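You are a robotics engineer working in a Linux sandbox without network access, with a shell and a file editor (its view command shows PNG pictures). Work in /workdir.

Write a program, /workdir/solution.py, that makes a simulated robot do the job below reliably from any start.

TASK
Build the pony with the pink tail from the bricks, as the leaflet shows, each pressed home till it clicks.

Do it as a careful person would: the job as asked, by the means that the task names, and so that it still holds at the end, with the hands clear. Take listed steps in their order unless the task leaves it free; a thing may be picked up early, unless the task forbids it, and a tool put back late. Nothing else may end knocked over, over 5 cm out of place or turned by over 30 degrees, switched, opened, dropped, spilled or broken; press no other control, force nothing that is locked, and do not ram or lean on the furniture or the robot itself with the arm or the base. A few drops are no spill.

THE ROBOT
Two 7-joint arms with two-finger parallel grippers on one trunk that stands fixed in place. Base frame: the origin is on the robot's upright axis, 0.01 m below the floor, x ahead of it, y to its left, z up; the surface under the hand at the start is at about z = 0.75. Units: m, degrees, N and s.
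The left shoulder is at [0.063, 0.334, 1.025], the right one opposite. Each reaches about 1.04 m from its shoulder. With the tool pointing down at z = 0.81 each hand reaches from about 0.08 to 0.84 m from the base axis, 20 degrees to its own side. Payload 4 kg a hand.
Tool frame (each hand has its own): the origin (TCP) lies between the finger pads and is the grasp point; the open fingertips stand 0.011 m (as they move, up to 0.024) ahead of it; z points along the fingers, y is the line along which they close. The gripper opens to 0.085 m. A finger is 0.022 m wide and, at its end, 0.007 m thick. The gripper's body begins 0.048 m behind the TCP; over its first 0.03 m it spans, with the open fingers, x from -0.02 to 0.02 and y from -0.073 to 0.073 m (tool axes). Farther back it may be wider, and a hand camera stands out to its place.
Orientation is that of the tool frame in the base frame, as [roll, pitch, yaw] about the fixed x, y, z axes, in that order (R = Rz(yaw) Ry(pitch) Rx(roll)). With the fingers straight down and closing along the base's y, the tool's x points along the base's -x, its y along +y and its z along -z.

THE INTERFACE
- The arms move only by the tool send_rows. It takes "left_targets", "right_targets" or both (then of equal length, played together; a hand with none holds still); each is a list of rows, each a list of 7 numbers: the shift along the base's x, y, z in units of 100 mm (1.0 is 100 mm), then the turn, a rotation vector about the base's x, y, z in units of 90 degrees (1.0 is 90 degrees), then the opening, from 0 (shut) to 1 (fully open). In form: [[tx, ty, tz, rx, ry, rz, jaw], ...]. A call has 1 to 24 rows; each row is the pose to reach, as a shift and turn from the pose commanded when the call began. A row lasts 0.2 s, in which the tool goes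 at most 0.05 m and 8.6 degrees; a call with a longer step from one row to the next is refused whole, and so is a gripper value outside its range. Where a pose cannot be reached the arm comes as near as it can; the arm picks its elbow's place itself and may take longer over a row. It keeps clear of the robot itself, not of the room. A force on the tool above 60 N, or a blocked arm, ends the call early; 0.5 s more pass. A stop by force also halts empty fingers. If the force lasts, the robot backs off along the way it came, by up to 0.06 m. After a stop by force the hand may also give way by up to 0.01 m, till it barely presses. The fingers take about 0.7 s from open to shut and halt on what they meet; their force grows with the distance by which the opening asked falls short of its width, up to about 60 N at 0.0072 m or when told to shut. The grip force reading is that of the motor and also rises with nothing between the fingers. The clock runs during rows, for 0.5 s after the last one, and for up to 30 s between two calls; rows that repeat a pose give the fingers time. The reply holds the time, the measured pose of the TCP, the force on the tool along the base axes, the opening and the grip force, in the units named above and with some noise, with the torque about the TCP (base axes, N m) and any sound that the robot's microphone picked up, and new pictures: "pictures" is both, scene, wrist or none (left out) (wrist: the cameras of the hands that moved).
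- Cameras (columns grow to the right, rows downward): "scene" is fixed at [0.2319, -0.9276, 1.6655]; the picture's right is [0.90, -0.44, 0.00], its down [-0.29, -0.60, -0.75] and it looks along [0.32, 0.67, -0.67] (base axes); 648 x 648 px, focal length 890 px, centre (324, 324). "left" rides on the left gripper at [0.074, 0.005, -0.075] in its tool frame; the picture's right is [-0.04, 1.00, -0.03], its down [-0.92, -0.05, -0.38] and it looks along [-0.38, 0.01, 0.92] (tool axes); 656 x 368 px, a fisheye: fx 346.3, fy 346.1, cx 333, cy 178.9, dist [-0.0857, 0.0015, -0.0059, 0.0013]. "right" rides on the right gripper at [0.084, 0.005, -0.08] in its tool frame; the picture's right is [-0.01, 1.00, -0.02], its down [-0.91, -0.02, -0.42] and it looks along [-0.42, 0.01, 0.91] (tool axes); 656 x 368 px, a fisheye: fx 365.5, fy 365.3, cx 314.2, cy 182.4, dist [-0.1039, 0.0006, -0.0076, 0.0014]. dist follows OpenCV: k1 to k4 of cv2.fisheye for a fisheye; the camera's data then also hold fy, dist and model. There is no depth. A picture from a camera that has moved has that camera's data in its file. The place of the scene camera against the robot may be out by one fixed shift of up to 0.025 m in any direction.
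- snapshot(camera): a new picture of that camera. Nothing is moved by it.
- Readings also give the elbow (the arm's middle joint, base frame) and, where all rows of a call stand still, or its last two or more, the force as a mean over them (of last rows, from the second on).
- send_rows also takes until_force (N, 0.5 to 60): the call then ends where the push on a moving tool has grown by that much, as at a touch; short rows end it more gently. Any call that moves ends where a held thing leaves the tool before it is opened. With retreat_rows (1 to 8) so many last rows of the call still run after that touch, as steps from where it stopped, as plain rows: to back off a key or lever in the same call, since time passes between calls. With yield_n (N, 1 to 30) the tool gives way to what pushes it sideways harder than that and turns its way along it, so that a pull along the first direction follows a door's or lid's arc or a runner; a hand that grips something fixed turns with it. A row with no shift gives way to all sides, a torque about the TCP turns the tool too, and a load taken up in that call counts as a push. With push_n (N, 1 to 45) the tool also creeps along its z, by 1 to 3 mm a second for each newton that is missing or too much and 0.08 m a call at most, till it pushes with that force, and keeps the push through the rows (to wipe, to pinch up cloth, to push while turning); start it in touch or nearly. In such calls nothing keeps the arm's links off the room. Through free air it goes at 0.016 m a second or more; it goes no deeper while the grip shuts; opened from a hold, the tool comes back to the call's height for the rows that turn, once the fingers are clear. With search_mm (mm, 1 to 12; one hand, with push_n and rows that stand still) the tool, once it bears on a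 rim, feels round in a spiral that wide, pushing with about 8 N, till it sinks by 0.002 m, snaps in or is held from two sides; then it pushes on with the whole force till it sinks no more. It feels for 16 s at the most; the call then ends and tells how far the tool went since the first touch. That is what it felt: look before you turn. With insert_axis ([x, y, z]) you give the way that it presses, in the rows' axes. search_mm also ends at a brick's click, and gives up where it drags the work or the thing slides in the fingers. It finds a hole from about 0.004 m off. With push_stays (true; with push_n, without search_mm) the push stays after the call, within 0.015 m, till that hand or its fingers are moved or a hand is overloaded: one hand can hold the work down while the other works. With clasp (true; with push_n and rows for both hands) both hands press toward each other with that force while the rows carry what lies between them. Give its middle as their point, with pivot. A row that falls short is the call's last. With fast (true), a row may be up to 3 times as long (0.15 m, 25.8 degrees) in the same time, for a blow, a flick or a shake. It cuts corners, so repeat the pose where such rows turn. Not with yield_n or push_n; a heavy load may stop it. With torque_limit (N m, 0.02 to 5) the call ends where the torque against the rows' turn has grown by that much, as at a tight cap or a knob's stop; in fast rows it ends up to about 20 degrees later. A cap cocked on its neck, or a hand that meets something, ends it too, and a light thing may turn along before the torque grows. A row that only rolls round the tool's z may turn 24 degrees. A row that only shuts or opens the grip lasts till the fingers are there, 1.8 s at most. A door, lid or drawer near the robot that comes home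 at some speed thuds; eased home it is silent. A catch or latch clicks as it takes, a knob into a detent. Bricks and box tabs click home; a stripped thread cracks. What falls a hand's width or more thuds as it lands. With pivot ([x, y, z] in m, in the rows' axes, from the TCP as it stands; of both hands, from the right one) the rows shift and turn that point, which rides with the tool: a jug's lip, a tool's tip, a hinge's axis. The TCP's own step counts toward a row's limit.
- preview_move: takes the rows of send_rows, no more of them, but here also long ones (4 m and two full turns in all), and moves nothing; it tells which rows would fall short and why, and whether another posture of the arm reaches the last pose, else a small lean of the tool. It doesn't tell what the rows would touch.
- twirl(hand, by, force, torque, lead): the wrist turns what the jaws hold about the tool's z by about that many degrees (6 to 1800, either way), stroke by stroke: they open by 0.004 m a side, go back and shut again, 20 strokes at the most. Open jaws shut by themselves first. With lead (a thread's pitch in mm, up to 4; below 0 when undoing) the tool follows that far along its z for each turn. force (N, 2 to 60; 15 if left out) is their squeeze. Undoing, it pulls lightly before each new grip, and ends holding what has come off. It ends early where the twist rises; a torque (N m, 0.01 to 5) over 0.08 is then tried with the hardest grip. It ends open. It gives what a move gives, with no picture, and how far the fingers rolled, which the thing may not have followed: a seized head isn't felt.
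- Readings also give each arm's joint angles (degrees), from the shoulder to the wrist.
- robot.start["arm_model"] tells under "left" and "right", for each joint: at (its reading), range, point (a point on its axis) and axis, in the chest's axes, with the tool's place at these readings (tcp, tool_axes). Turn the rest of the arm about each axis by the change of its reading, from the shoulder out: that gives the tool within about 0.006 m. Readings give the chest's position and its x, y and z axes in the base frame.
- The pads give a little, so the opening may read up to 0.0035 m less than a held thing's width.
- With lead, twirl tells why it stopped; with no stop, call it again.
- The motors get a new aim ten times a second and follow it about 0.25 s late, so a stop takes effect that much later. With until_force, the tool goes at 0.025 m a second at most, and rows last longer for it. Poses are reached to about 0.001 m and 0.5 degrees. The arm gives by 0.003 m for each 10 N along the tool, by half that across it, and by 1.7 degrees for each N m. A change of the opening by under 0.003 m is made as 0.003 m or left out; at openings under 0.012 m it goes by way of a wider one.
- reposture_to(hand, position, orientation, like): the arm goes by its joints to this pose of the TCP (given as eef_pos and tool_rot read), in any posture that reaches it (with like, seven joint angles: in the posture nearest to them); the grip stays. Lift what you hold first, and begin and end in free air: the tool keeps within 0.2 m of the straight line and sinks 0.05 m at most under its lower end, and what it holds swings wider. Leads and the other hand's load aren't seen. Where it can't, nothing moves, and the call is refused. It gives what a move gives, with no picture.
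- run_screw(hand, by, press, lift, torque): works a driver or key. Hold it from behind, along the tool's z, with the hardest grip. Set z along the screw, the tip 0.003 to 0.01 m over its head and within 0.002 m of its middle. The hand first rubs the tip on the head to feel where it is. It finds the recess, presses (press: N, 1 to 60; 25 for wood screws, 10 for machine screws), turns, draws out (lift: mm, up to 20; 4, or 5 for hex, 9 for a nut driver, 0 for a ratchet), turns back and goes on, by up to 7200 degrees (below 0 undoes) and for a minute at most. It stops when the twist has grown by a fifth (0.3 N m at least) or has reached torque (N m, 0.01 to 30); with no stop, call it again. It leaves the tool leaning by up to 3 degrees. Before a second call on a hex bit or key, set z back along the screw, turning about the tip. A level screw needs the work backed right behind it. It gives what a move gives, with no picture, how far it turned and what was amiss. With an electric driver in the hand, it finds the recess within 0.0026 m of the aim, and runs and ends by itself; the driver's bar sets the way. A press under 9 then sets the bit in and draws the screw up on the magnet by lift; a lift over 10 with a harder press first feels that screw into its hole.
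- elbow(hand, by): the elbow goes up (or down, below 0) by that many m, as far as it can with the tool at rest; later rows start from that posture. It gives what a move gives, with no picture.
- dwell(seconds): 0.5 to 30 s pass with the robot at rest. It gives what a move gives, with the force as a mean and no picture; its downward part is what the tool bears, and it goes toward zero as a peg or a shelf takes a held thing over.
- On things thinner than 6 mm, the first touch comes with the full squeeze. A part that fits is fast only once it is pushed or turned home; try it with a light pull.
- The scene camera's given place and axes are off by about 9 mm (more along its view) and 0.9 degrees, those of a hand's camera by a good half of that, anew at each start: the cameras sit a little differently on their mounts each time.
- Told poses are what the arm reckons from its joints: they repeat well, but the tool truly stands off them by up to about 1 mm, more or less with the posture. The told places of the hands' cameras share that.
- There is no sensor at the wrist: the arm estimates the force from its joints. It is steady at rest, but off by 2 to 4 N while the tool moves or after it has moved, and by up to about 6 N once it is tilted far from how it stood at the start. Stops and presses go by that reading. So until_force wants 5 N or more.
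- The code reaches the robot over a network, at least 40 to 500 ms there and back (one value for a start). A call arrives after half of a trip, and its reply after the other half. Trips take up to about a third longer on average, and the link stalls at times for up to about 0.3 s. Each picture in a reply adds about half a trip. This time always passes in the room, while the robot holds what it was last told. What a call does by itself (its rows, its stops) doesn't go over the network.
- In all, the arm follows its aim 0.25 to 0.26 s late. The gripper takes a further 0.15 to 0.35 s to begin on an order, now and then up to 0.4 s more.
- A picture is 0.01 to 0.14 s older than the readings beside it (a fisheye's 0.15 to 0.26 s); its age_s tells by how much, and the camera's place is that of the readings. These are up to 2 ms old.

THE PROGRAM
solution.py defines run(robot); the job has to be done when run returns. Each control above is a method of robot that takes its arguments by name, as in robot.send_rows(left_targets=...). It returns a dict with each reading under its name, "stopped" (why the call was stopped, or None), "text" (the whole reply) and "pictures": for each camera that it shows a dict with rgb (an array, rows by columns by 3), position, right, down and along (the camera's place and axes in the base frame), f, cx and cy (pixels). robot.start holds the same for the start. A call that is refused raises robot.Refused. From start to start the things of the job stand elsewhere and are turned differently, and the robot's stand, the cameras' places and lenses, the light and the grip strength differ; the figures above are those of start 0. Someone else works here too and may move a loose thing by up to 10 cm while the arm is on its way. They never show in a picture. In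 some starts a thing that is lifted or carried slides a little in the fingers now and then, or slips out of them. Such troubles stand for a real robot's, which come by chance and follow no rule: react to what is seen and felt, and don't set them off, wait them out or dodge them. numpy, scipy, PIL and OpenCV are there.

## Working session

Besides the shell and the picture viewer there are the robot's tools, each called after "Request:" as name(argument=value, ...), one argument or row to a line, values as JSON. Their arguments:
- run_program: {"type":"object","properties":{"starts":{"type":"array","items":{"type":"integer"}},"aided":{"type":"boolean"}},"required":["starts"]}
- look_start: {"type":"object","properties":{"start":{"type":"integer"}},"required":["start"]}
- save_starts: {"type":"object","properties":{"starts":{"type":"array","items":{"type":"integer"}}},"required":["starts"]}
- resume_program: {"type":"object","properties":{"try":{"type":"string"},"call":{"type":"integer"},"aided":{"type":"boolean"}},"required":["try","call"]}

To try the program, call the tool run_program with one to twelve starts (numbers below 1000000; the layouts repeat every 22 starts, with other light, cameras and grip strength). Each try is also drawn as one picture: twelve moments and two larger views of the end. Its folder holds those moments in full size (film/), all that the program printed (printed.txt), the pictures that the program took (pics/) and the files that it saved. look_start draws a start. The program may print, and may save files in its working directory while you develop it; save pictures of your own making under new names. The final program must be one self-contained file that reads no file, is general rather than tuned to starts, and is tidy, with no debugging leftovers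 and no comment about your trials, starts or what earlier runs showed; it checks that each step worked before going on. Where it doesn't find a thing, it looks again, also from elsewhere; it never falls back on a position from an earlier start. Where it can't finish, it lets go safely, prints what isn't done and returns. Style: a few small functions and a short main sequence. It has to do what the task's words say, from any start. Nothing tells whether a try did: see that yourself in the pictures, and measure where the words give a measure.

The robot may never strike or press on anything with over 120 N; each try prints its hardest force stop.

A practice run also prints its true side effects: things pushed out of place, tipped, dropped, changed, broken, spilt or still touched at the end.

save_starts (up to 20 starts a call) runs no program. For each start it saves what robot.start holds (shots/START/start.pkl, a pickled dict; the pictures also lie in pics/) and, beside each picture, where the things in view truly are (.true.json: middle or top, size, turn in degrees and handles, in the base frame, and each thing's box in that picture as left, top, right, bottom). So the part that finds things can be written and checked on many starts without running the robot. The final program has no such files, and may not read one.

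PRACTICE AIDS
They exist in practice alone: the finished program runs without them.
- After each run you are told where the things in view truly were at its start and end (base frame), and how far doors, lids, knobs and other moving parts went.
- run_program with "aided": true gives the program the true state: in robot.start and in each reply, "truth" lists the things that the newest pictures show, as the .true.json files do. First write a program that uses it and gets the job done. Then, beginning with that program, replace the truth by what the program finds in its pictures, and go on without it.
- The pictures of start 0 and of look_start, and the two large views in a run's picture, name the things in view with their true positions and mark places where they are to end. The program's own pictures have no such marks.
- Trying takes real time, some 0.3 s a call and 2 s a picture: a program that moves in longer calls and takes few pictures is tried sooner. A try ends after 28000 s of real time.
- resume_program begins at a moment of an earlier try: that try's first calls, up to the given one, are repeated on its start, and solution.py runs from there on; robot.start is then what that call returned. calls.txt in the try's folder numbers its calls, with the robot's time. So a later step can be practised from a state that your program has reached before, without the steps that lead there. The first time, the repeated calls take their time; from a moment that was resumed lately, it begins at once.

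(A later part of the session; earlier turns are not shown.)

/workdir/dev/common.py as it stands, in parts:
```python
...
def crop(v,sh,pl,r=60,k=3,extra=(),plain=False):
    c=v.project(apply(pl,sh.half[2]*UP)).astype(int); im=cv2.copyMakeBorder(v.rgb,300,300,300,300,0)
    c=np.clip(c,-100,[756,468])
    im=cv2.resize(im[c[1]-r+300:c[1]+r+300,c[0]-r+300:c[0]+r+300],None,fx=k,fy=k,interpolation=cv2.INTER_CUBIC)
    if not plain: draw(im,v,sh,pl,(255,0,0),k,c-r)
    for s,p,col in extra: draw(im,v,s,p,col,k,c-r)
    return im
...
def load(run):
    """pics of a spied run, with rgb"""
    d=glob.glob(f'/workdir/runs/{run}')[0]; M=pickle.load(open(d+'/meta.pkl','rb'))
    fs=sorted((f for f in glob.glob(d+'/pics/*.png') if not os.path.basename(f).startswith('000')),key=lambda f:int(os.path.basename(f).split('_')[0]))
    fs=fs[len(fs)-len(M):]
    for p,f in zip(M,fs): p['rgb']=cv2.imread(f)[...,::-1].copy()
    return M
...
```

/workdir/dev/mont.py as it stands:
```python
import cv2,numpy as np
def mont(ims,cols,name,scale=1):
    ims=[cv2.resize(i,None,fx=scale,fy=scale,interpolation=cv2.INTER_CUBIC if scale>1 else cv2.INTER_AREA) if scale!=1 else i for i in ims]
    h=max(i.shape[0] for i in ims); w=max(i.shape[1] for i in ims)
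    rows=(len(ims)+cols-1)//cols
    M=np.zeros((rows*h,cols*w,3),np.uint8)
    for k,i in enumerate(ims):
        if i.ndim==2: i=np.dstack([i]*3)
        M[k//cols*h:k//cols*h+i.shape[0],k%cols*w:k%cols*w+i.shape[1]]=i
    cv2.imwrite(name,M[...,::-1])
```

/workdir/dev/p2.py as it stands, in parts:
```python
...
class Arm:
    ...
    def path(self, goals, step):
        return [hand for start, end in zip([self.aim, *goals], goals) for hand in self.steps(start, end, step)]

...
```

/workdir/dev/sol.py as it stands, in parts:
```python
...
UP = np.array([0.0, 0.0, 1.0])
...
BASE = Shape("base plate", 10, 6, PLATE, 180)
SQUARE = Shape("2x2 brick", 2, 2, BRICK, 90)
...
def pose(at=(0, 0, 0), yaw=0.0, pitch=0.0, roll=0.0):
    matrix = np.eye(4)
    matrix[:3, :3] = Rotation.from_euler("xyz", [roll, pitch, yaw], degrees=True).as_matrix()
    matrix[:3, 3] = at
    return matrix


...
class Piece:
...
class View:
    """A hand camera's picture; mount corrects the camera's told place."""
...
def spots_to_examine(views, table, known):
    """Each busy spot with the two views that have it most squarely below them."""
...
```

View /workdir/m.png

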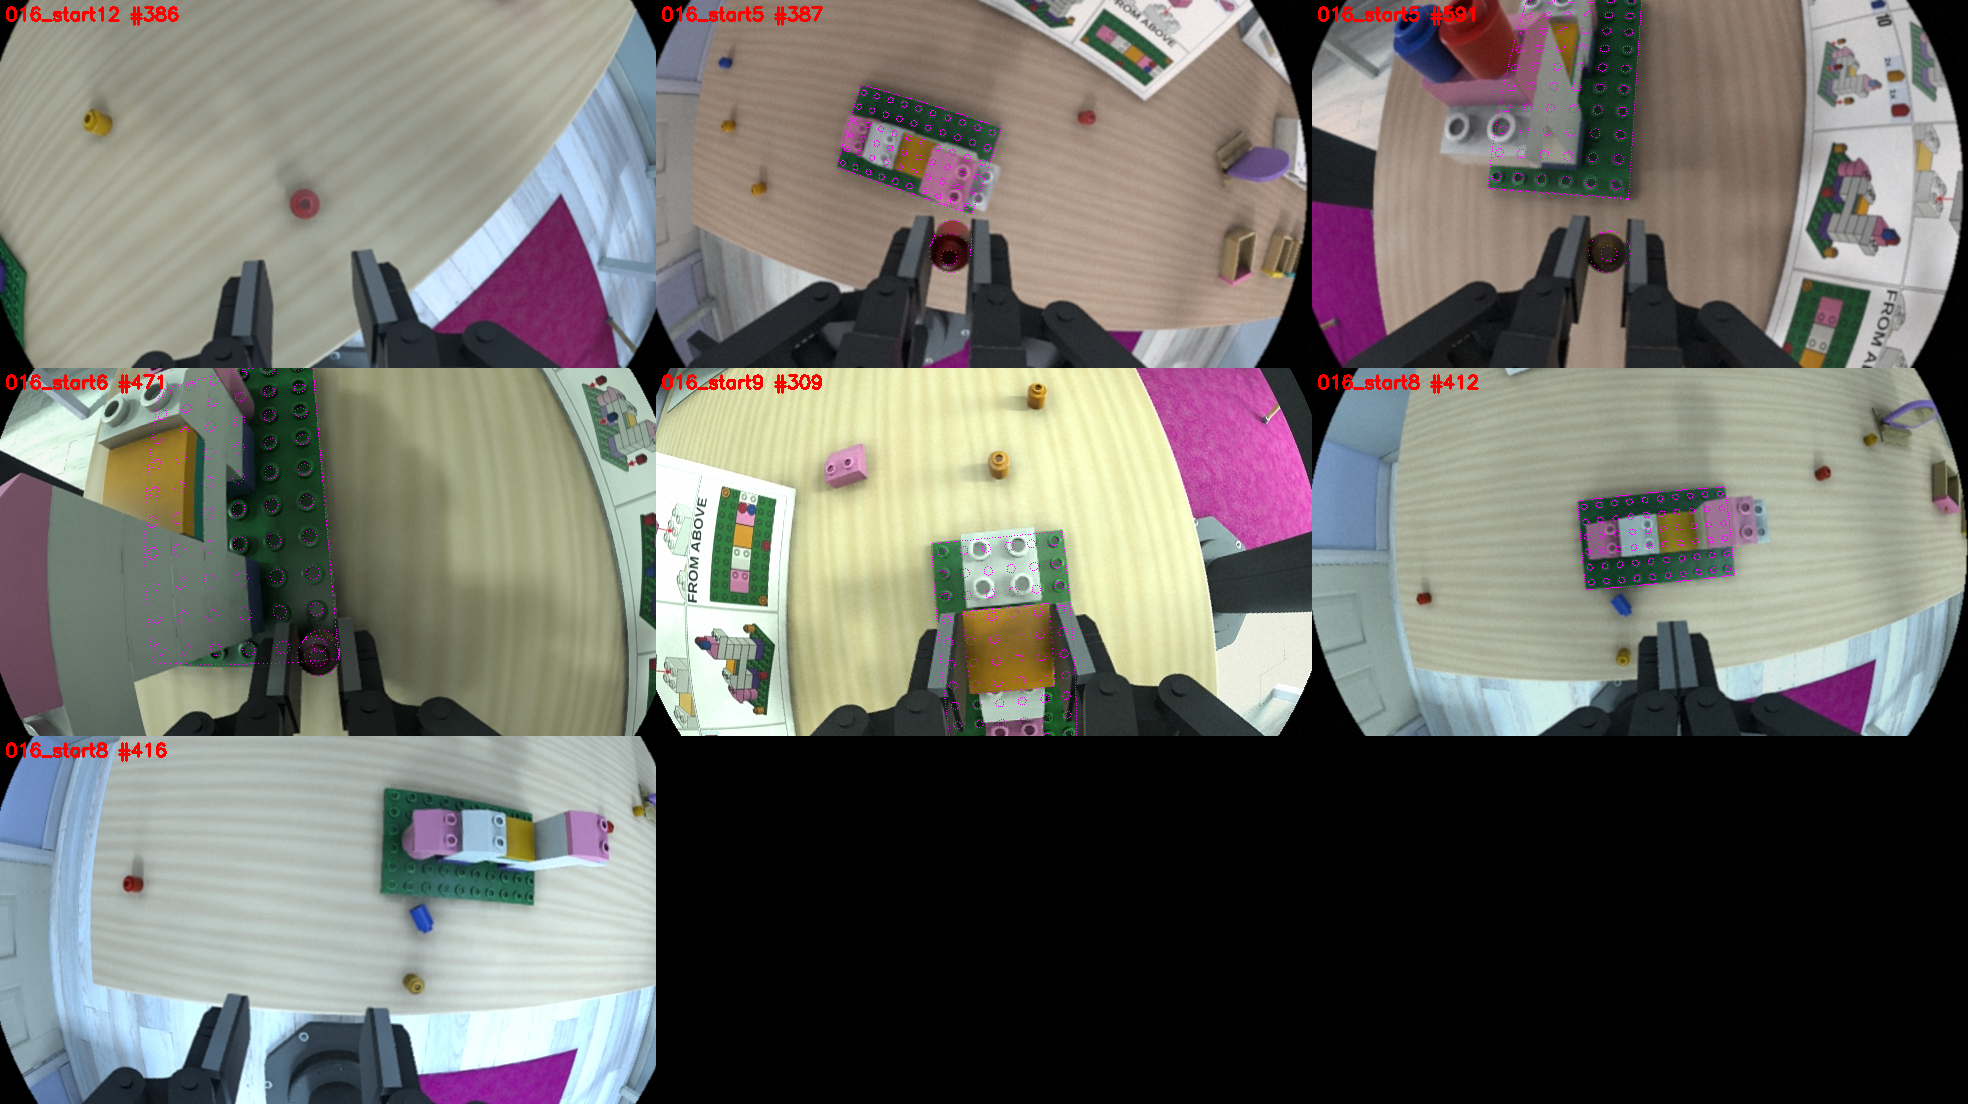

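```bash
cd /workdir && rm m.png; python - <<'E'
import sys; sys.path.insert(0,'dev')
from common import *
M=load('019_start13'); V=[View(p,p['mount']) for p in M]; table=0.7357
S=spots_to_examine(V,table,[Piece('green',BASE,pose([0.718,0.05,table],-107))]); seen=[]; ims=[]
for v,c in S:
    if c[0]<0.5 or c[0]>0.88 or abs(c[1])>0.42 or any(norm(c-o)<0.025 for o in seen): continue
    seen.append(c); im=crop(v,SQUARE,pose(c-0.01*UP),40,3,plain=True); cv2.putText(im,'%d %.3f %.3f'%(V.index(v),c[0],c[1]),(2,14),0,0.5,(255,0,0),1); ims.append(im)
print(len(ims)); mont(ims[:35],7,'m.png')
E
```

```text
100
```

View /workdir/m.png

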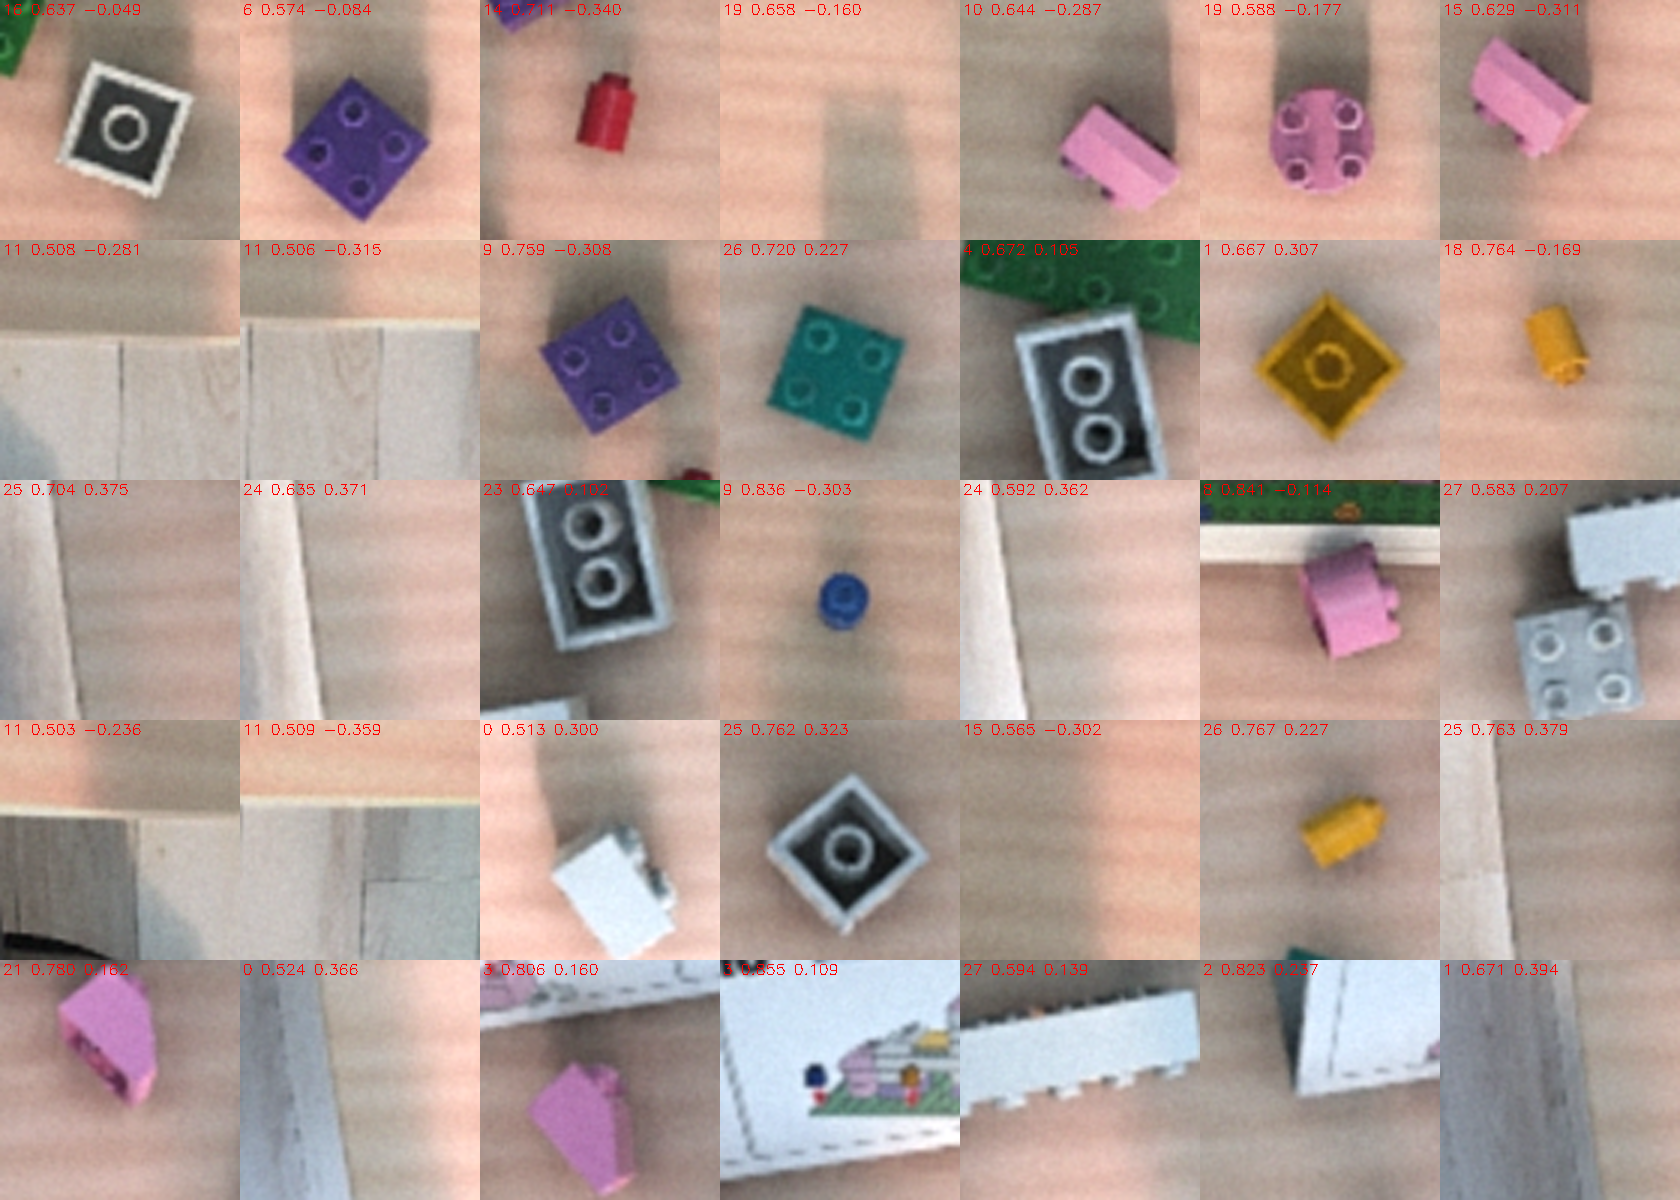

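```bash
cd /workdir && cat dev/mk.sh && wc -l dev/p*.py && cat dev/p1.py
```

```text
#!/bin/sh
# mk.sh [final]
cd /workdir; cat dev/p1.py dev/p2.py dev/p3.py > dev/sol.py
if [ "$1" = final ]; then cp dev/sol.py solution.py; else cat dev/sol.py dev/dbg.py > solution.py; fi
python -m py_compile solution.py && wc -l solution.py
   563 dev/p1.py
   490 dev/p1_old.py
   241 dev/p2.py
   227 dev/p2_v1.py
   402 dev/p3.py
   359 dev/p3_v1.py
    15 dev/pp.py
    19 dev/presses.py
  2316 total
"""Builds the brick pony on the green base plate, step by step as its leaflet shows.

Poses are 4 x 4 matrices in the robot's base frame. A piece's origin is the middle of its underside.
"""
from dataclasses import dataclass
from functools import lru_cache
from itertools import combinations, permutations, product

import cv2
import numpy as np
from numpy.linalg import inv, norm
from scipy.optimize import least_squares
from scipy.spatial.transform import Rotation

# ---------------------------------------------------------------- the kit

PITCH, BRICK, PLATE, SLOPE_LIP = 0.016, 0.0192, 0.0064, 0.0034
STUD_HEIGHT, STUD_RADIUS, DOT_RADIUS = 0.0042, 0.0048, 0.0029
UP = np.array([0.0, 0.0, 1.0])


@dataclass(frozen=True)
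class Shape:
    name: str
    cols: int
    rows: int
    height: float
    period: int  # degrees after which it looks the same again; 0 if it always does
    round: bool = False

    @property
    def half(self):
        return np.array([self.cols * PITCH - 0.0005, self.rows * PITCH - 0.0005, self.height]) / 2

    @property
    def studs(self):
        cols = {"tile": [], "slope": [1]}.get(self.name, range(self.cols))
        return [np.array([i - (self.cols - 1) / 2, j - (self.rows - 1) / 2, 0]) * PITCH
                for i in cols for j in range(self.rows)]


BASE = Shape("base plate", 10, 6, PLATE, 180)
SQUARE = Shape("2x2 brick", 2, 2, BRICK, 90)
HEAD = Shape("2x3 brick", 3, 2, BRICK, 180)
BEAM = Shape("2x6 brick", 6, 2, BRICK, 180)
ROUND = Shape("round brick", 2, 2, BRICK, 90, round=True)
SLOPE = Shape("slope", 2, 2, BRICK, 360)
FLAT = Shape("plate", 2, 2, PLATE, 90)
TILE = Shape("tile", 2, 2, PLATE, 90)
PEG = Shape("1x1 round brick", 1, 1, BRICK, 0, round=True)

# Colour, shape, then the middle's column and row on the base and the level in plate heights.
# Columns run from tail to head, rows from the leaflet's lower side to its upper one.
PONY = [
    ("pink", ROUND, 1.5, 2.5, 0), ("purple", SQUARE, 3.5, 2.5, 0), ("purple", SQUARE, 7.5, 2.5, 0),
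    ("pink", ROUND, 1.5, 2.5, 3), ("white", SQUARE, 3.5, 2.5, 3), ("white", SQUARE, 7.5, 2.5, 3),
    ("pink", SLOPE, 1.5, 2.5, 6), ("white", BEAM, 5.5, 2.5, 6),
    ("teal", FLAT, 5.5, 2.5, 9), ("white", SLOPE, 3.5, 2.5, 9), ("white", SQUARE, 7.5, 2.5, 9),
    ("white", SQUARE, 7.5, 2.5, 12), ("yellow", TILE, 5.5, 2.5, 10),
    ("white", HEAD, 8, 2.5, 15),
    ("pink", SLOPE, 7.5, 2.5, 18),
]
# The two ears and the three flowers; which colour goes where is read from the leaflet.
PEG_PLACES = [(8, 3, 21), (8, 2, 21), (9, 5, 0), (5, 0, 0), (0, 0, 0)]
PEG_COLOURS = ("red", "red", "yellow", "yellow", "blue")
KIT = [part[:2] for part in PONY] + [(colour, PEG) for colour in PEG_COLOURS]


# ---------------------------------------------------------------- geometry

def pose(at=(0, 0, 0), yaw=0.0, pitch=0.0, roll=0.0):
    matrix = np.eye(4)
    matrix[:3, :3] = Rotation.from_euler("xyz", [roll, pitch, yaw], degrees=True).as_matrix()
    matrix[:3, 3] = at
    return matrix


def small_move(values):
    """The pose for a shift and a rotation vector."""
    matrix = pose(values[:3])
    matrix[:3, :3] = Rotation.from_rotvec(values[3:6]).as_matrix()
    return matrix


def shifted(matrix, by):
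    return pose(by) @ matrix


def apply(matrix, points):
    return np.asarray(points) @ matrix[:3, :3].T + matrix[:3, 3]


def unit(vectors):
    return vectors / (norm(vectors, axis=-1, keepdims=True) + 1e-12)


def wrap(angle, period=360):
    return (angle + period / 2) % period - period / 2


def yaw_of(matrix):
    return np.degrees(np.arctan2(matrix[1, 0], matrix[0, 0]))


def turn_between(start, end):
    return Rotation.from_matrix(end[:3, :3] @ start[:3, :3].T).as_rotvec(degrees=True)


def distance(a, b):
    return norm(a[:3, 3] - b[:3, 3])


def circle(count):
    angles = np.arange(count) * 2 * np.pi / count
    return np.column_stack([np.cos(angles), np.sin(angles), np.zeros(count)])


def lattice(low, high, step):
    """Points that fill a box, its corners among them."""
    return np.array(list(product(*(np.linspace(a, b, int((b - a) / step) + 2) for a, b in zip(low, high)))))


@lru_cache(maxsize=None)
def body_points(shape):
    """Points that stand for the shape when room is measured."""
    points = lattice(shape.half * [-1, -1, 0], shape.half * [1, 1, 2], 0.012)
    if shape.round:
        points = np.vstack([circle(12) * shape.half[0] + z * UP for z in np.linspace(0, shape.height, 3)])
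    if shape is SLOPE:
        points[:, 2] = np.minimum(points[:, 2], shape.height + points[:, 0])
    return np.vstack([points, *(stud + (shape.height + STUD_HEIGHT) * UP for stud in shape.studs)])


@dataclass(eq=False)
class Piece:
    colour: str
    shape: Shape
    place: np.ndarray

    def __str__(self):
        return f"{self.colour} {self.shape.name}"

    def at(self, place):
        return Piece(self.colour, self.shape, place)

    @property
    def kind(self):
        return self.colour, self.shape

    @property
    def middle(self):
        return apply(self.place, self.shape.half[2] * UP)

    @property
    def points(self):
        return apply(self.place, body_points(self.shape))

    def gap(self, points):
        """How far the points are from the box round the piece's body."""
        local = apply(inv(self.place), points) - self.shape.half[2] * UP
        return norm(np.maximum(np.abs(local) - self.shape.half, 0), axis=-1)


# ---------------------------------------------------------------- edge models of the pieces

CREASE, RIM, DOT = range(3)  # a sharp edge, a round side's outline, the dark dot on a stud


def line_edge(a, b, normal, other, kind=CREASE):
    """Samples of an edge: place, tangent, the normals of both faces, kind and length."""
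    length = norm(b - a)
    count = max(1, round(length / 0.002))
    return [[*(a + (b - a) * (i + 0.5) / count), *unit(b - a), *normal, *other, kind, length / count]
            for i in range(count)]


def circle_edge(centre, radius, normal, kind=CREASE):
    count = max(12, round(radius / 0.00032))
    return [[*(centre + radius * out), -out[1], out[0], 0, *normal, *(normal if kind == DOT else out),
             kind, 2 * np.pi * radius / count] for out in circle(count)]


def cylinder_edges(foot, radius, height):
    samples = circle_edge(foot + height * UP, radius, UP)
    ring = circle(72 if radius > STUD_RADIUS else 24)
    for i in range(0, len(ring), 2):
        start = foot + radius * ring[i]
        samples += line_edge(start, start + height * UP, ring[i - 1], ring[i + 1], RIM)
    return samples


def block_edges(shape):
    (x, y, _), top = shape.half, shape.height
    left = [(0, top), (-x, SLOPE_LIP)] if shape is SLOPE else [(-x, top)]
    corners = np.array([(u, 0, z) for u, z in [(-x, 0), (x, 0), (x, top), *left]])
    side = np.array([0.0, 1.0, 0.0])
    normals = unit(np.cross(side, np.roll(corners, -1, axis=0) - corners))
    samples = []
    for i, corner in enumerate(corners):
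        samples += line_edge(corner - y * side, corner + y * side, normals[i - 1], normals[i])
        for out in (side, -side):
            samples += line_edge(corners[i - 1] + y * out, corner + y * out, normals[i - 1], out)
    return samples


@lru_cache(maxsize=None)
def edge_model(shape):
    if shape.round:
        radius = shape.half[0]
        samples = cylinder_edges(0 * UP, radius, shape.height) + circle_edge(0 * UP, radius, -UP)
    else:
        samples = block_edges(shape)
    for stud in shape.studs:
        foot = stud + shape.height * UP
        samples += circle_edge(foot + STUD_HEIGHT * UP, DOT_RADIUS, UP, DOT)
        samples += cylinder_edges(foot, STUD_RADIUS, STUD_HEIGHT)
    return np.array(samples)


def visible_edges(shape, place, eye):
    """Points, tangents, lengths, and masks for dots and for stud sides, of the edges seen from eye."""
    model = edge_model(shape)
    sight = unit(apply(inv(place), eye) - model[:, :3])
    first, second = (np.sum(sight * model[:, i:i + 3], axis=1) > 0 for i in (6, 9))
    dot, stud = model[:, 12] == DOT, model[:, 2] > shape.height + 1e-6
    seen = np.where(model[:, 12] == RIM, first ^ second, first | second)
    seen &= ~stud | (sight[:, 2] > np.where(dot, 0.35, -0.2))
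    model = model[seen]
    return apply(place, model[:, :3]), model[:, 3:6] @ place[:3, :3].T, model[:, 13], dot[seen], (stud & ~dot)[seen]


# ---------------------------------------------------------------- seeing

class View:
    """A hand camera's picture; mount corrects the camera's told place."""

    def __init__(self, picture, mount):
        self.rgb = picture["rgb"]
        self.log = cv2.GaussianBlur(np.log(self.rgb.astype(np.float32) + 12), (0, 0), 0.6)
        self.focal = np.array([picture["f"], picture["fy"]])
        self.centre = np.array([picture["cx"], picture["cy"]])
        self.lens = [*picture["dist"][::-1], 1]
        self.told = np.eye(4)
        self.told[:3] = np.column_stack([picture[key] for key in ("right", "down", "along", "position")])
        self.pose = self.told @ mount
        self.hide([])

    def hide(self, bodies):
        """From now on, leaves out the lens's dark corners and what these sets of points cover."""
        self.clear = np.zeros(self.rgb.shape[:2], np.uint8)
        cv2.circle(self.clear, self.centre.astype(int), int(0.46 * self.rgb.shape[1]), 1, -1)
        for points in bodies:
            cv2.fillConvexPoly(self.clear, cv2.convexHull(self.project(points).astype(np.int32)), 0)
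        self.clear = cv2.erode(self.clear, np.ones((7, 7)), borderValue=0)

    @property
    def eye(self):
        return self.pose[:3, 3]

    def project(self, points):
        local = (points - self.eye) @ self.pose[:3, :3]
        radius = np.hypot(local[..., 0], local[..., 1]) + 1e-12
        angle = np.minimum(np.arctan2(radius, local[..., 2]), 1.3)
        scale = angle * np.polyval(self.lens, angle ** 2) / radius
        return local[..., :2] * scale[..., None] * self.focal + self.centre

    def rays(self, pixels):
        flat = (np.asarray(pixels) - self.centre) / self.focal
        angles = np.linspace(0, 1.3, 300)
        angle = np.interp(norm(flat, axis=-1), angles * np.polyval(self.lens, angles ** 2), angles)
        local = np.concatenate([unit(flat) * np.sin(angle)[..., None], np.cos(angle)[..., None]], axis=-1)
        return local @ self.pose[:3, :3].T

    def on_level(self, pixels, z):
        rays = self.rays(pixels)
        return self.eye + rays * ((z - self.eye[2]) / np.minimum(rays[..., 2:], -0.01))

    def shows(self, points):
        pixels = np.clip(self.project(points).astype(int), 0, np.array(self.clear.shape[::-1]) - 1)
        return self.clear[pixels[..., 1], pixels[..., 0]] > 0

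    def sample(self, grid):
        """The picture's log colours at a two-dimensional array of points."""
        pixels = self.project(grid).astype(np.float32)
        return cv2.remap(self.log, pixels, None, cv2.INTER_CUBIC, borderMode=cv2.BORDER_REPLICATE)

    def pixel_size(self, point):
        return norm(point - self.eye) / self.focal[0]


GAMMA = 1.5
FAINT = 0.03  # change of log brightness per pixel below which an edge hardly counts


def level_grid(centre, count, step):
    offsets = (np.arange(count) - (count - 1) / 2) * step
    return centre + np.dstack([*np.meshgrid(offsets, offsets), np.zeros((count, count))])


def search(view, shape, guesses, reach):
    """The guesses, each shifted along the table by up to reach to where it fits best, the likeliest first."""
    cell = 0.001
    centre = apply(guesses[0], shape.half[2] * UP)
    size, slack = int((norm(shape.half) + 0.016) / cell), int(reach / cell)
    grid = level_grid(centre, 2 * (2 * (size + slack) + 1), cell / 2)
    dy, dx = np.gradient(view.sample(grid), cell / 2 / view.pixel_size(centre), axis=(0, 1))
    xx, yy, xy = (np.mean(a * b, axis=2) for a, b in ((dx, dx), (dy, dy), (dx, dy)))
    power = xx + yy + FAINT ** 2
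    field = np.dstack([(xx - yy) / power, 2 * xy / power, np.full_like(xx, -0.1)]) * view.shows(grid)[..., None]
    field = cv2.resize(cv2.GaussianBlur(field.astype(np.float32), (0, 0), 1), None, fx=0.5, fy=0.5)
    results = []
    for guess in guesses:
        points, tangents, lengths, _, _ = visible_edges(shape, guess, view.eye)
        sight = points - view.eye
        flat = view.eye + sight * (centre[2] - view.eye[2]) / sight[:, 2:]
        x, y = np.clip(np.round((flat - centre)[:, :2] / cell).astype(int), -size, size).T + size
        nx, ny = unit(np.cross(sight, tangents)[:, :2]).T
        template = np.zeros((2 * size + 1, 2 * size + 1, 3), np.float32)
        np.add.at(template, (y, x), np.column_stack([nx * nx - ny * ny, 2 * nx * ny, nx ** 0]) * lengths[:, None])
        _, best, _, (x, y) = cv2.minMaxLoc(cv2.matchTemplate(field, template, cv2.TM_CCORR))
        results.append((best, shifted(guess, [(x - slack) * cell, (y - slack) * cell, 0])))
    return [place for _, place in sorted(results, key=lambda result: -result[0])]


def edge_offsets(view, points, across, dots, reach):
    """How far from each point, along across, the picture has its edge, and how clear that is."""
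    steps = np.linspace(-reach, reach, 18)
    step = steps[1] - steps[0]
    light = np.exp(GAMMA * view.sample(points[:, None] + across[:, None] * steps[:, None]))
    slope = np.diff(light, axis=1) / light.mean(axis=(1, 2), keepdims=True) * view.pixel_size(points[0]) / step / GAMMA
    strength = np.sqrt(np.mean(np.where(dots[:, None, None], np.maximum(slope, 0), slope) ** 2, axis=2))
    inner = strength[:, 1:-1]
    peaks = inner * ((inner > strength[:, :-2]) & (inner >= strength[:, 2:]))
    best, each = np.argmax(peaks * np.exp(-np.linspace(-0.8, 0.8, 15) ** 2), axis=1), np.arange(len(points))
    before, at, after = (strength[each, best + i] for i in range(3))
    fraction = 0.5 * (after - before) / np.maximum(2 * at - before - after, 1e-6)
    clarity = peaks[each, best] ** 2
    return (best - 7 + np.clip(fraction, -1, 1)) * step, clarity / (clarity + FAINT ** 2)


ON_TABLE = (0.01, 0.01, 0.0002, 1e-5, 1e-5, 0.2)  # how far a pose may be off: shifts (m), then turns (rad)
ON_ANY_LEVEL = (0.01, 0.01, 0.01, 1e-5, 1e-5, 0.2)
ANYHOW = (0.01, 0.01, 0.01, 0.1, 0.1, 0.2)


def refine(view, shape, place, play=ON_TABLE, heading=0.0):
    """Pulls the shape's edges onto those of the picture; play is given in axes turned to the heading."""
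    axes = np.kron(np.eye(2), pose(yaw=heading)[:3, :3])
    moved, stiffness = np.zeros(6), axes @ np.diag(np.array(play) ** -2.0) @ axes.T
    pixel = view.pixel_size(place[:3, 3])
    for reach, noise in zip((2.2, 2.2, 1.8, 1.5, 1.2, 1.2), (0.8, 0.5, 0.3, 0.2, 0.15, 0.15)):
        reach, noise = max(reach / 1000, 2 * pixel), max(noise / 1000, 0.4 * pixel)
        points, tangents, _, dots, stud_sides = visible_edges(shape, place, view.eye)
        across = unit(np.cross(points - view.eye, tangents))
        offsets, clarity = edge_offsets(view, points, across, dots, reach)
        clarity *= view.shows(points) * np.where(stud_sides, 0.1, 1)
        pivot = apply(place, shape.half[2] * UP)
        effect = np.hstack([across, np.cross(points - pivot, across)])
        move = np.zeros(6)
        for _ in range(4):
            weighted = effect.T * clarity / (noise ** 2 + (effect @ move - offsets) ** 2) / 10
            move = np.linalg.solve(weighted @ effect + stiffness, weighted @ offsets - stiffness @ moved)
        moved += move
        place = pose(pivot) @ small_move(move) @ pose(-pivot) @ place
    return place


def support(view, shape, place):
    """How well the picture shows the shape's edges there; 1 at most."""
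    points, tangents, lengths, _, _ = visible_edges(shape, place, view.eye)
    across = unit(np.cross(points - view.eye, tangents))
    along = unit(np.cross(points - view.eye, across))
    probes = np.stack([across, -across, along, -along], axis=1) * view.pixel_size(place[:3, 3]) / 2
    values = view.sample(points[:, None] + probes)
    over, beside = (np.mean((values[:, i] - values[:, i + 1]) ** 2, axis=1) for i in (0, 2))
    votes = (over - beside) / (over + beside + FAINT ** 2)
    lengths = lengths * view.shows(points)
    return votes @ lengths / (lengths.sum() + 0.005)


def fit(view, shape, guesses, reach, play=ON_TABLE):
    places = [refine(view, shape, place, play) for place in search(view, shape, guesses, reach)[:3]]
    return max(places, key=lambda place: support(view, shape, place))


TINTS = {"white": (-0.1, 0.03), "pink": (0.32, 0.25), "purple": (0.15, 0.65), "teal": (-1.0, 0.07),
         "yellow": (0.2, -1.0), "red": (0.95, 0.0), "blue": (-0.55, 0.65), "green": (-0.7, -0.45)}


def tint(log_rgb):
    """Colour without brightness: log of red and of blue over green."""
    return log_rgb[..., ::2] - log_rgb[..., 1:2]


def colour_doubts(tints):
    """For each colour, how much farther the tints are from it than from the nearest one."""
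    gaps = {name: norm(tints - value, axis=-1) for name, value in TINTS.items()}
    return {name: gap - np.min(list(gaps.values()), axis=0) for name, gap in gaps.items()}


def is_green(log_rgb):
    return np.all(tint(log_rgb) < [-0.27, -0.08], axis=-1)


def outlines(mask, least):
    found = cv2.findContours(mask.astype(np.uint8), cv2.RETR_EXTERNAL, cv2.CHAIN_APPROX_NONE)[0]
    return sorted((c[:, 0] for c in found if cv2.contourArea(c) >= least), key=cv2.contourArea, reverse=True)


# ---------------------------------------------------------------- finding the base plate

def base_guesses(view, table):
    """Rough poses for green patches of the base plate's size; table is the rough height of its foot."""
    for outline in outlines(is_green(cv2.GaussianBlur(view.log, (0, 0), 1)), 3000):
        rim = view.on_level(outline, table + PLATE)
        (x, y), sides, yaw = cv2.minAreaRect(rim[:, :2].astype(np.float32))
        scale = 2 * BASE.half[:2].sum() / sum(sides)
        if 0.75 < scale < 1.25:
            middle = view.eye + scale * ([x, y, table + PLATE] - view.eye) - PLATE * UP
            yield pose(middle, yaw + 90 * (sides[0] < sides[1]))


def fit_base(view, guess, play):
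    """The base plate's pose near the guess, or None where its studs or its outline don't bear it out."""
    guesses = [guess @ pose(yaw=turn) for turn in np.linspace(-4.5, 4.5, 7)]
    place = refine(view, BASE, fit(view, BASE, guesses, 0.007, np.minimum(play, ON_ANY_LEVEL)), play)
    grid = level_grid(PLATE * UP, 28, PITCH / 2)
    green, seen = is_green(view.sample(apply(place, grid))), view.shows(apply(place, grid))
    wrong = [np.sum(seen & (green != np.all(np.abs(grid[..., :2] - slip) < BASE.half[:2], axis=2)))
             for slip in [(0, 0), *circle(4)[:, :2] * PITCH]]
    return place if wrong[0] < min(wrong[1:]) + 5 and support(view, BASE, place) > 0.5 else None


def solve_mount(sightings):
    """From pairs of told camera pose and seen base pose: mount correction, base pose, worst misfit (m)."""
    def misfits(values):
        mount, base = small_move(values), pose(values[6:9], values[9])
        seen = [told @ mount @ inv(told) @ place for told, place in sightings]
        return np.array([[*(place - base)[:3, 3], *turn_between(base, place) * 0.0015] for place in seen])

    def residuals(values):
        return np.concatenate([misfits(values).ravel() / 0.0002, values[:3] / 0.005, values[3:6] / 0.008])

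    last = sightings[-1][1]
    values = least_squares(residuals, [0] * 6 + [*last[:3, 3], yaw_of(last)], x_scale="jac", loss="soft_l1").x
    return small_move(values), pose(values[6:9], values[9]), np.abs(misfits(values)).max()


# ---------------------------------------------------------------- finding the loose pieces

def likeness(view, piece):
    """Support for the piece by its edges, less the doubt about its colour."""
    rings = piece.middle + circle(16) * piece.shape.half[1] * [[[0.3]], [[0.55]]]
    doubts = colour_doubts(np.median(tint(view.sample(rings)), axis=(0, 1)))
    return support(view, piece.shape, piece.place) - doubts[piece.colour]


def shows_whole(view, piece):
    return view.shows(piece.points).all()


def busy_spots(view, table):
    """Places just over the table round which the picture has edges in all directions."""
    grid = level_grid(np.array([*view.eye[:2], table + 0.012]), 440, 0.001)
    dy, dx = np.gradient(view.sample(grid), axis=(0, 1))
    xx, yy, xy = (np.mean(a * b, axis=2) for a, b in ((dx, dx), (dy, dy), (dx, dy)))
    weight = view.shows(grid) / (xx + yy + 0.08 ** 2)
    xx, yy, xy = (cv2.GaussianBlur(part * weight, (0, 0), 11) for part in (xx, yy, xy))
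    busy = xx + yy - np.hypot(xx - yy, 2 * xy)
    return grid[(busy == cv2.dilate(busy, np.ones((15, 15)))) & (busy > 0.03)]


def fit_at(view, kind, spot, reach):
    guesses = [pose(spot, yaw) for yaw in range(0, kind[1].period or 1, 6 if kind[1] is BEAM else 15)]
    return Piece(*kind, fit(view, kind[1], guesses, reach))


def sightings(view, spot, kinds, table):
    """The pieces of these kinds that the picture seems to show at the spot."""
    doubts = colour_doubts(tint(view.sample(spot + circle(8)[None] * 0.006)))
    foot = [*spot[:2], table]
    kinds = [kind for kind in kinds if np.median(doubts[kind[0]]) < 0.15]
    if support(view, SQUARE, fit_at(view, ("white", SQUARE), foot, 0.016).place) < 0.3:
        kinds = [kind for kind in kinds if kind[0] != "white"]
    pieces = [fit_at(view, kind, foot, max(kind[1].half[0], 0.012)) for kind in kinds]
    return [piece for piece in pieces if shows_whole(view, piece) and likeness(view, piece) > 0.45]


def spots_to_examine(views, table, known):
    """Each busy spot with the two views that have it most squarely below them."""
    pairs = [(view, spot) for view in views for spot in busy_spots(view, table)
             if spot[0] > 0.42 and abs(spot[1]) < 0.55 and all(piece.gap(spot) > 0.006 for piece in known)]
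    chosen = []
    for view, spot in sorted(pairs, key=lambda pair: norm(pair[0].eye - pair[1])):
        if view.shows(spot + circle(8) * 0.025).all() and sum(norm(spot - other) < 0.02 for _, other in chosen) < 2:
            chosen.append((view, spot))
    return chosen


def find_pieces(views, wanted, table, known):
    """Those of the wanted kinds of pieces on which two pictures agree, clear of the known pieces."""
    rated = []
    for view, spot in spots_to_examine(views, table, known):
        for piece in sightings(view, spot, set(wanted), table):
            second = max((likeness(other, piece.at(refine(other, piece.shape, piece.place)))
                          for other in views if other is not view and shows_whole(other, piece)), default=0)
            if second > 0.35:
                size = visible_edges(piece.shape, piece.place, view.eye)[2].sum()
                rated.append(((likeness(view, piece) + second - 0.7) * size, piece))
    found, wanted = [], list(wanted)
    for _, piece in sorted(rated, key=lambda entry: -entry[0]):
        apart = all(min(piece.gap(other.middle), other.gap(piece.middle)) > 0.006 for other in found + known)
        if apart and piece.kind in wanted:
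            found.append(piece)
            wanted.remove(piece.kind)
    return found


# ---------------------------------------------------------------- reading the leaflet

PANEL_HEIGHTS = np.array([[0.021], [0.021], [0.068], [0.068]])  # of the corners of its picture from above


def corner_rays(view, outline):
    """Rays to the corners of the four-sided figure round an outline, from the lower left one anticlockwise."""
    local = view.rays(outline) @ view.pose[:3, :3]
    hull = cv2.convexHull((1000 * local[:, :2] / local[:, 2:]).astype(np.float32))
    corners = cv2.approxPolyN(hull, 4).reshape(-1, 2) / 1000
    right, down = (corners - corners.mean(axis=0)).T
    return np.insert(corners[np.argsort(np.arctan2(-down, right))], 2, 1, axis=1) @ view.pose[:3, :3].T


def panels(view, table):
    """The leaflet's picture from above, if it shows: its size in pixels, its corners, its colours stud by stud."""
    for outline in outlines(is_green(view.log) | (norm(tint(view.log) - TINTS["white"], axis=2) > 0.4), 1200):
        rays = corner_rays(view, outline)
        weights = np.linalg.lstsq(np.column_stack([-rays[0], rays[1], rays[3]]), rays[2])[0]
        origin, right, top = rays[[0, 1, 3]] * weights[:, None]
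        across, up = np.meshgrid((np.arange(50) + 0.5) / 50, (np.arange(30) + 0.5) / 30)
        flat = view.sample(view.eye + origin + across[..., None] * (right - origin) + up[..., None] * (top - origin))
        cells = tint(cv2.blur(flat, (3, 3))[2::5, 2::5])
        doubts = colour_doubts(cells - cells[2:4, 3:5].mean(axis=(0, 1)) + TINTS["white"])
        pony = [doubts["pink"][2:4, 1:3], doubts["yellow"][2:4, 5:7], doubts["green"][[1, 4]]]
        if max(part.mean() for part in pony) < 0.1:
            corners = view.eye + rays * (table + PANEL_HEIGHTS - view.eye[2]) / rays[:, 2:]
            yield cv2.contourArea(outline), corners, doubts


def peg_colours(found):
    """The colours for PEG_PLACES that fit the sightings of the picture from above best."""
    def doubt(colours):
        return sum(size * doubts[colour][row, col]
                   for size, _, doubts in found for colour, (col, row, _) in zip(colours, PEG_PLACES))
    return min(permutations(PEG_COLOURS), key=doubt)


def leaflet_points(corners):
    """Points on the leaflet, which stands like a tent, from the corners of the picture at its lower right."""
    along = corners[1] + corners[2] - corners[0] - corners[3]
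    foot = pose(corners[1] - PANEL_HEIGHTS[1] * UP, np.degrees(np.arctan2(along[1], along[0]))) @ pose([0, -0.012, 0])
    sheet = lattice([-0.41, 0, 0], [0.015, 0.3, 0], 0.015)[::2]
    back = sheet[(sheet[:, 0] < -0.4) | (sheet[:, 0] > 0.01)]
    return np.vstack([apply(foot @ pose(roll=60), sheet), apply(foot @ pose([0, 0.2, 0], roll=100), back)])
```

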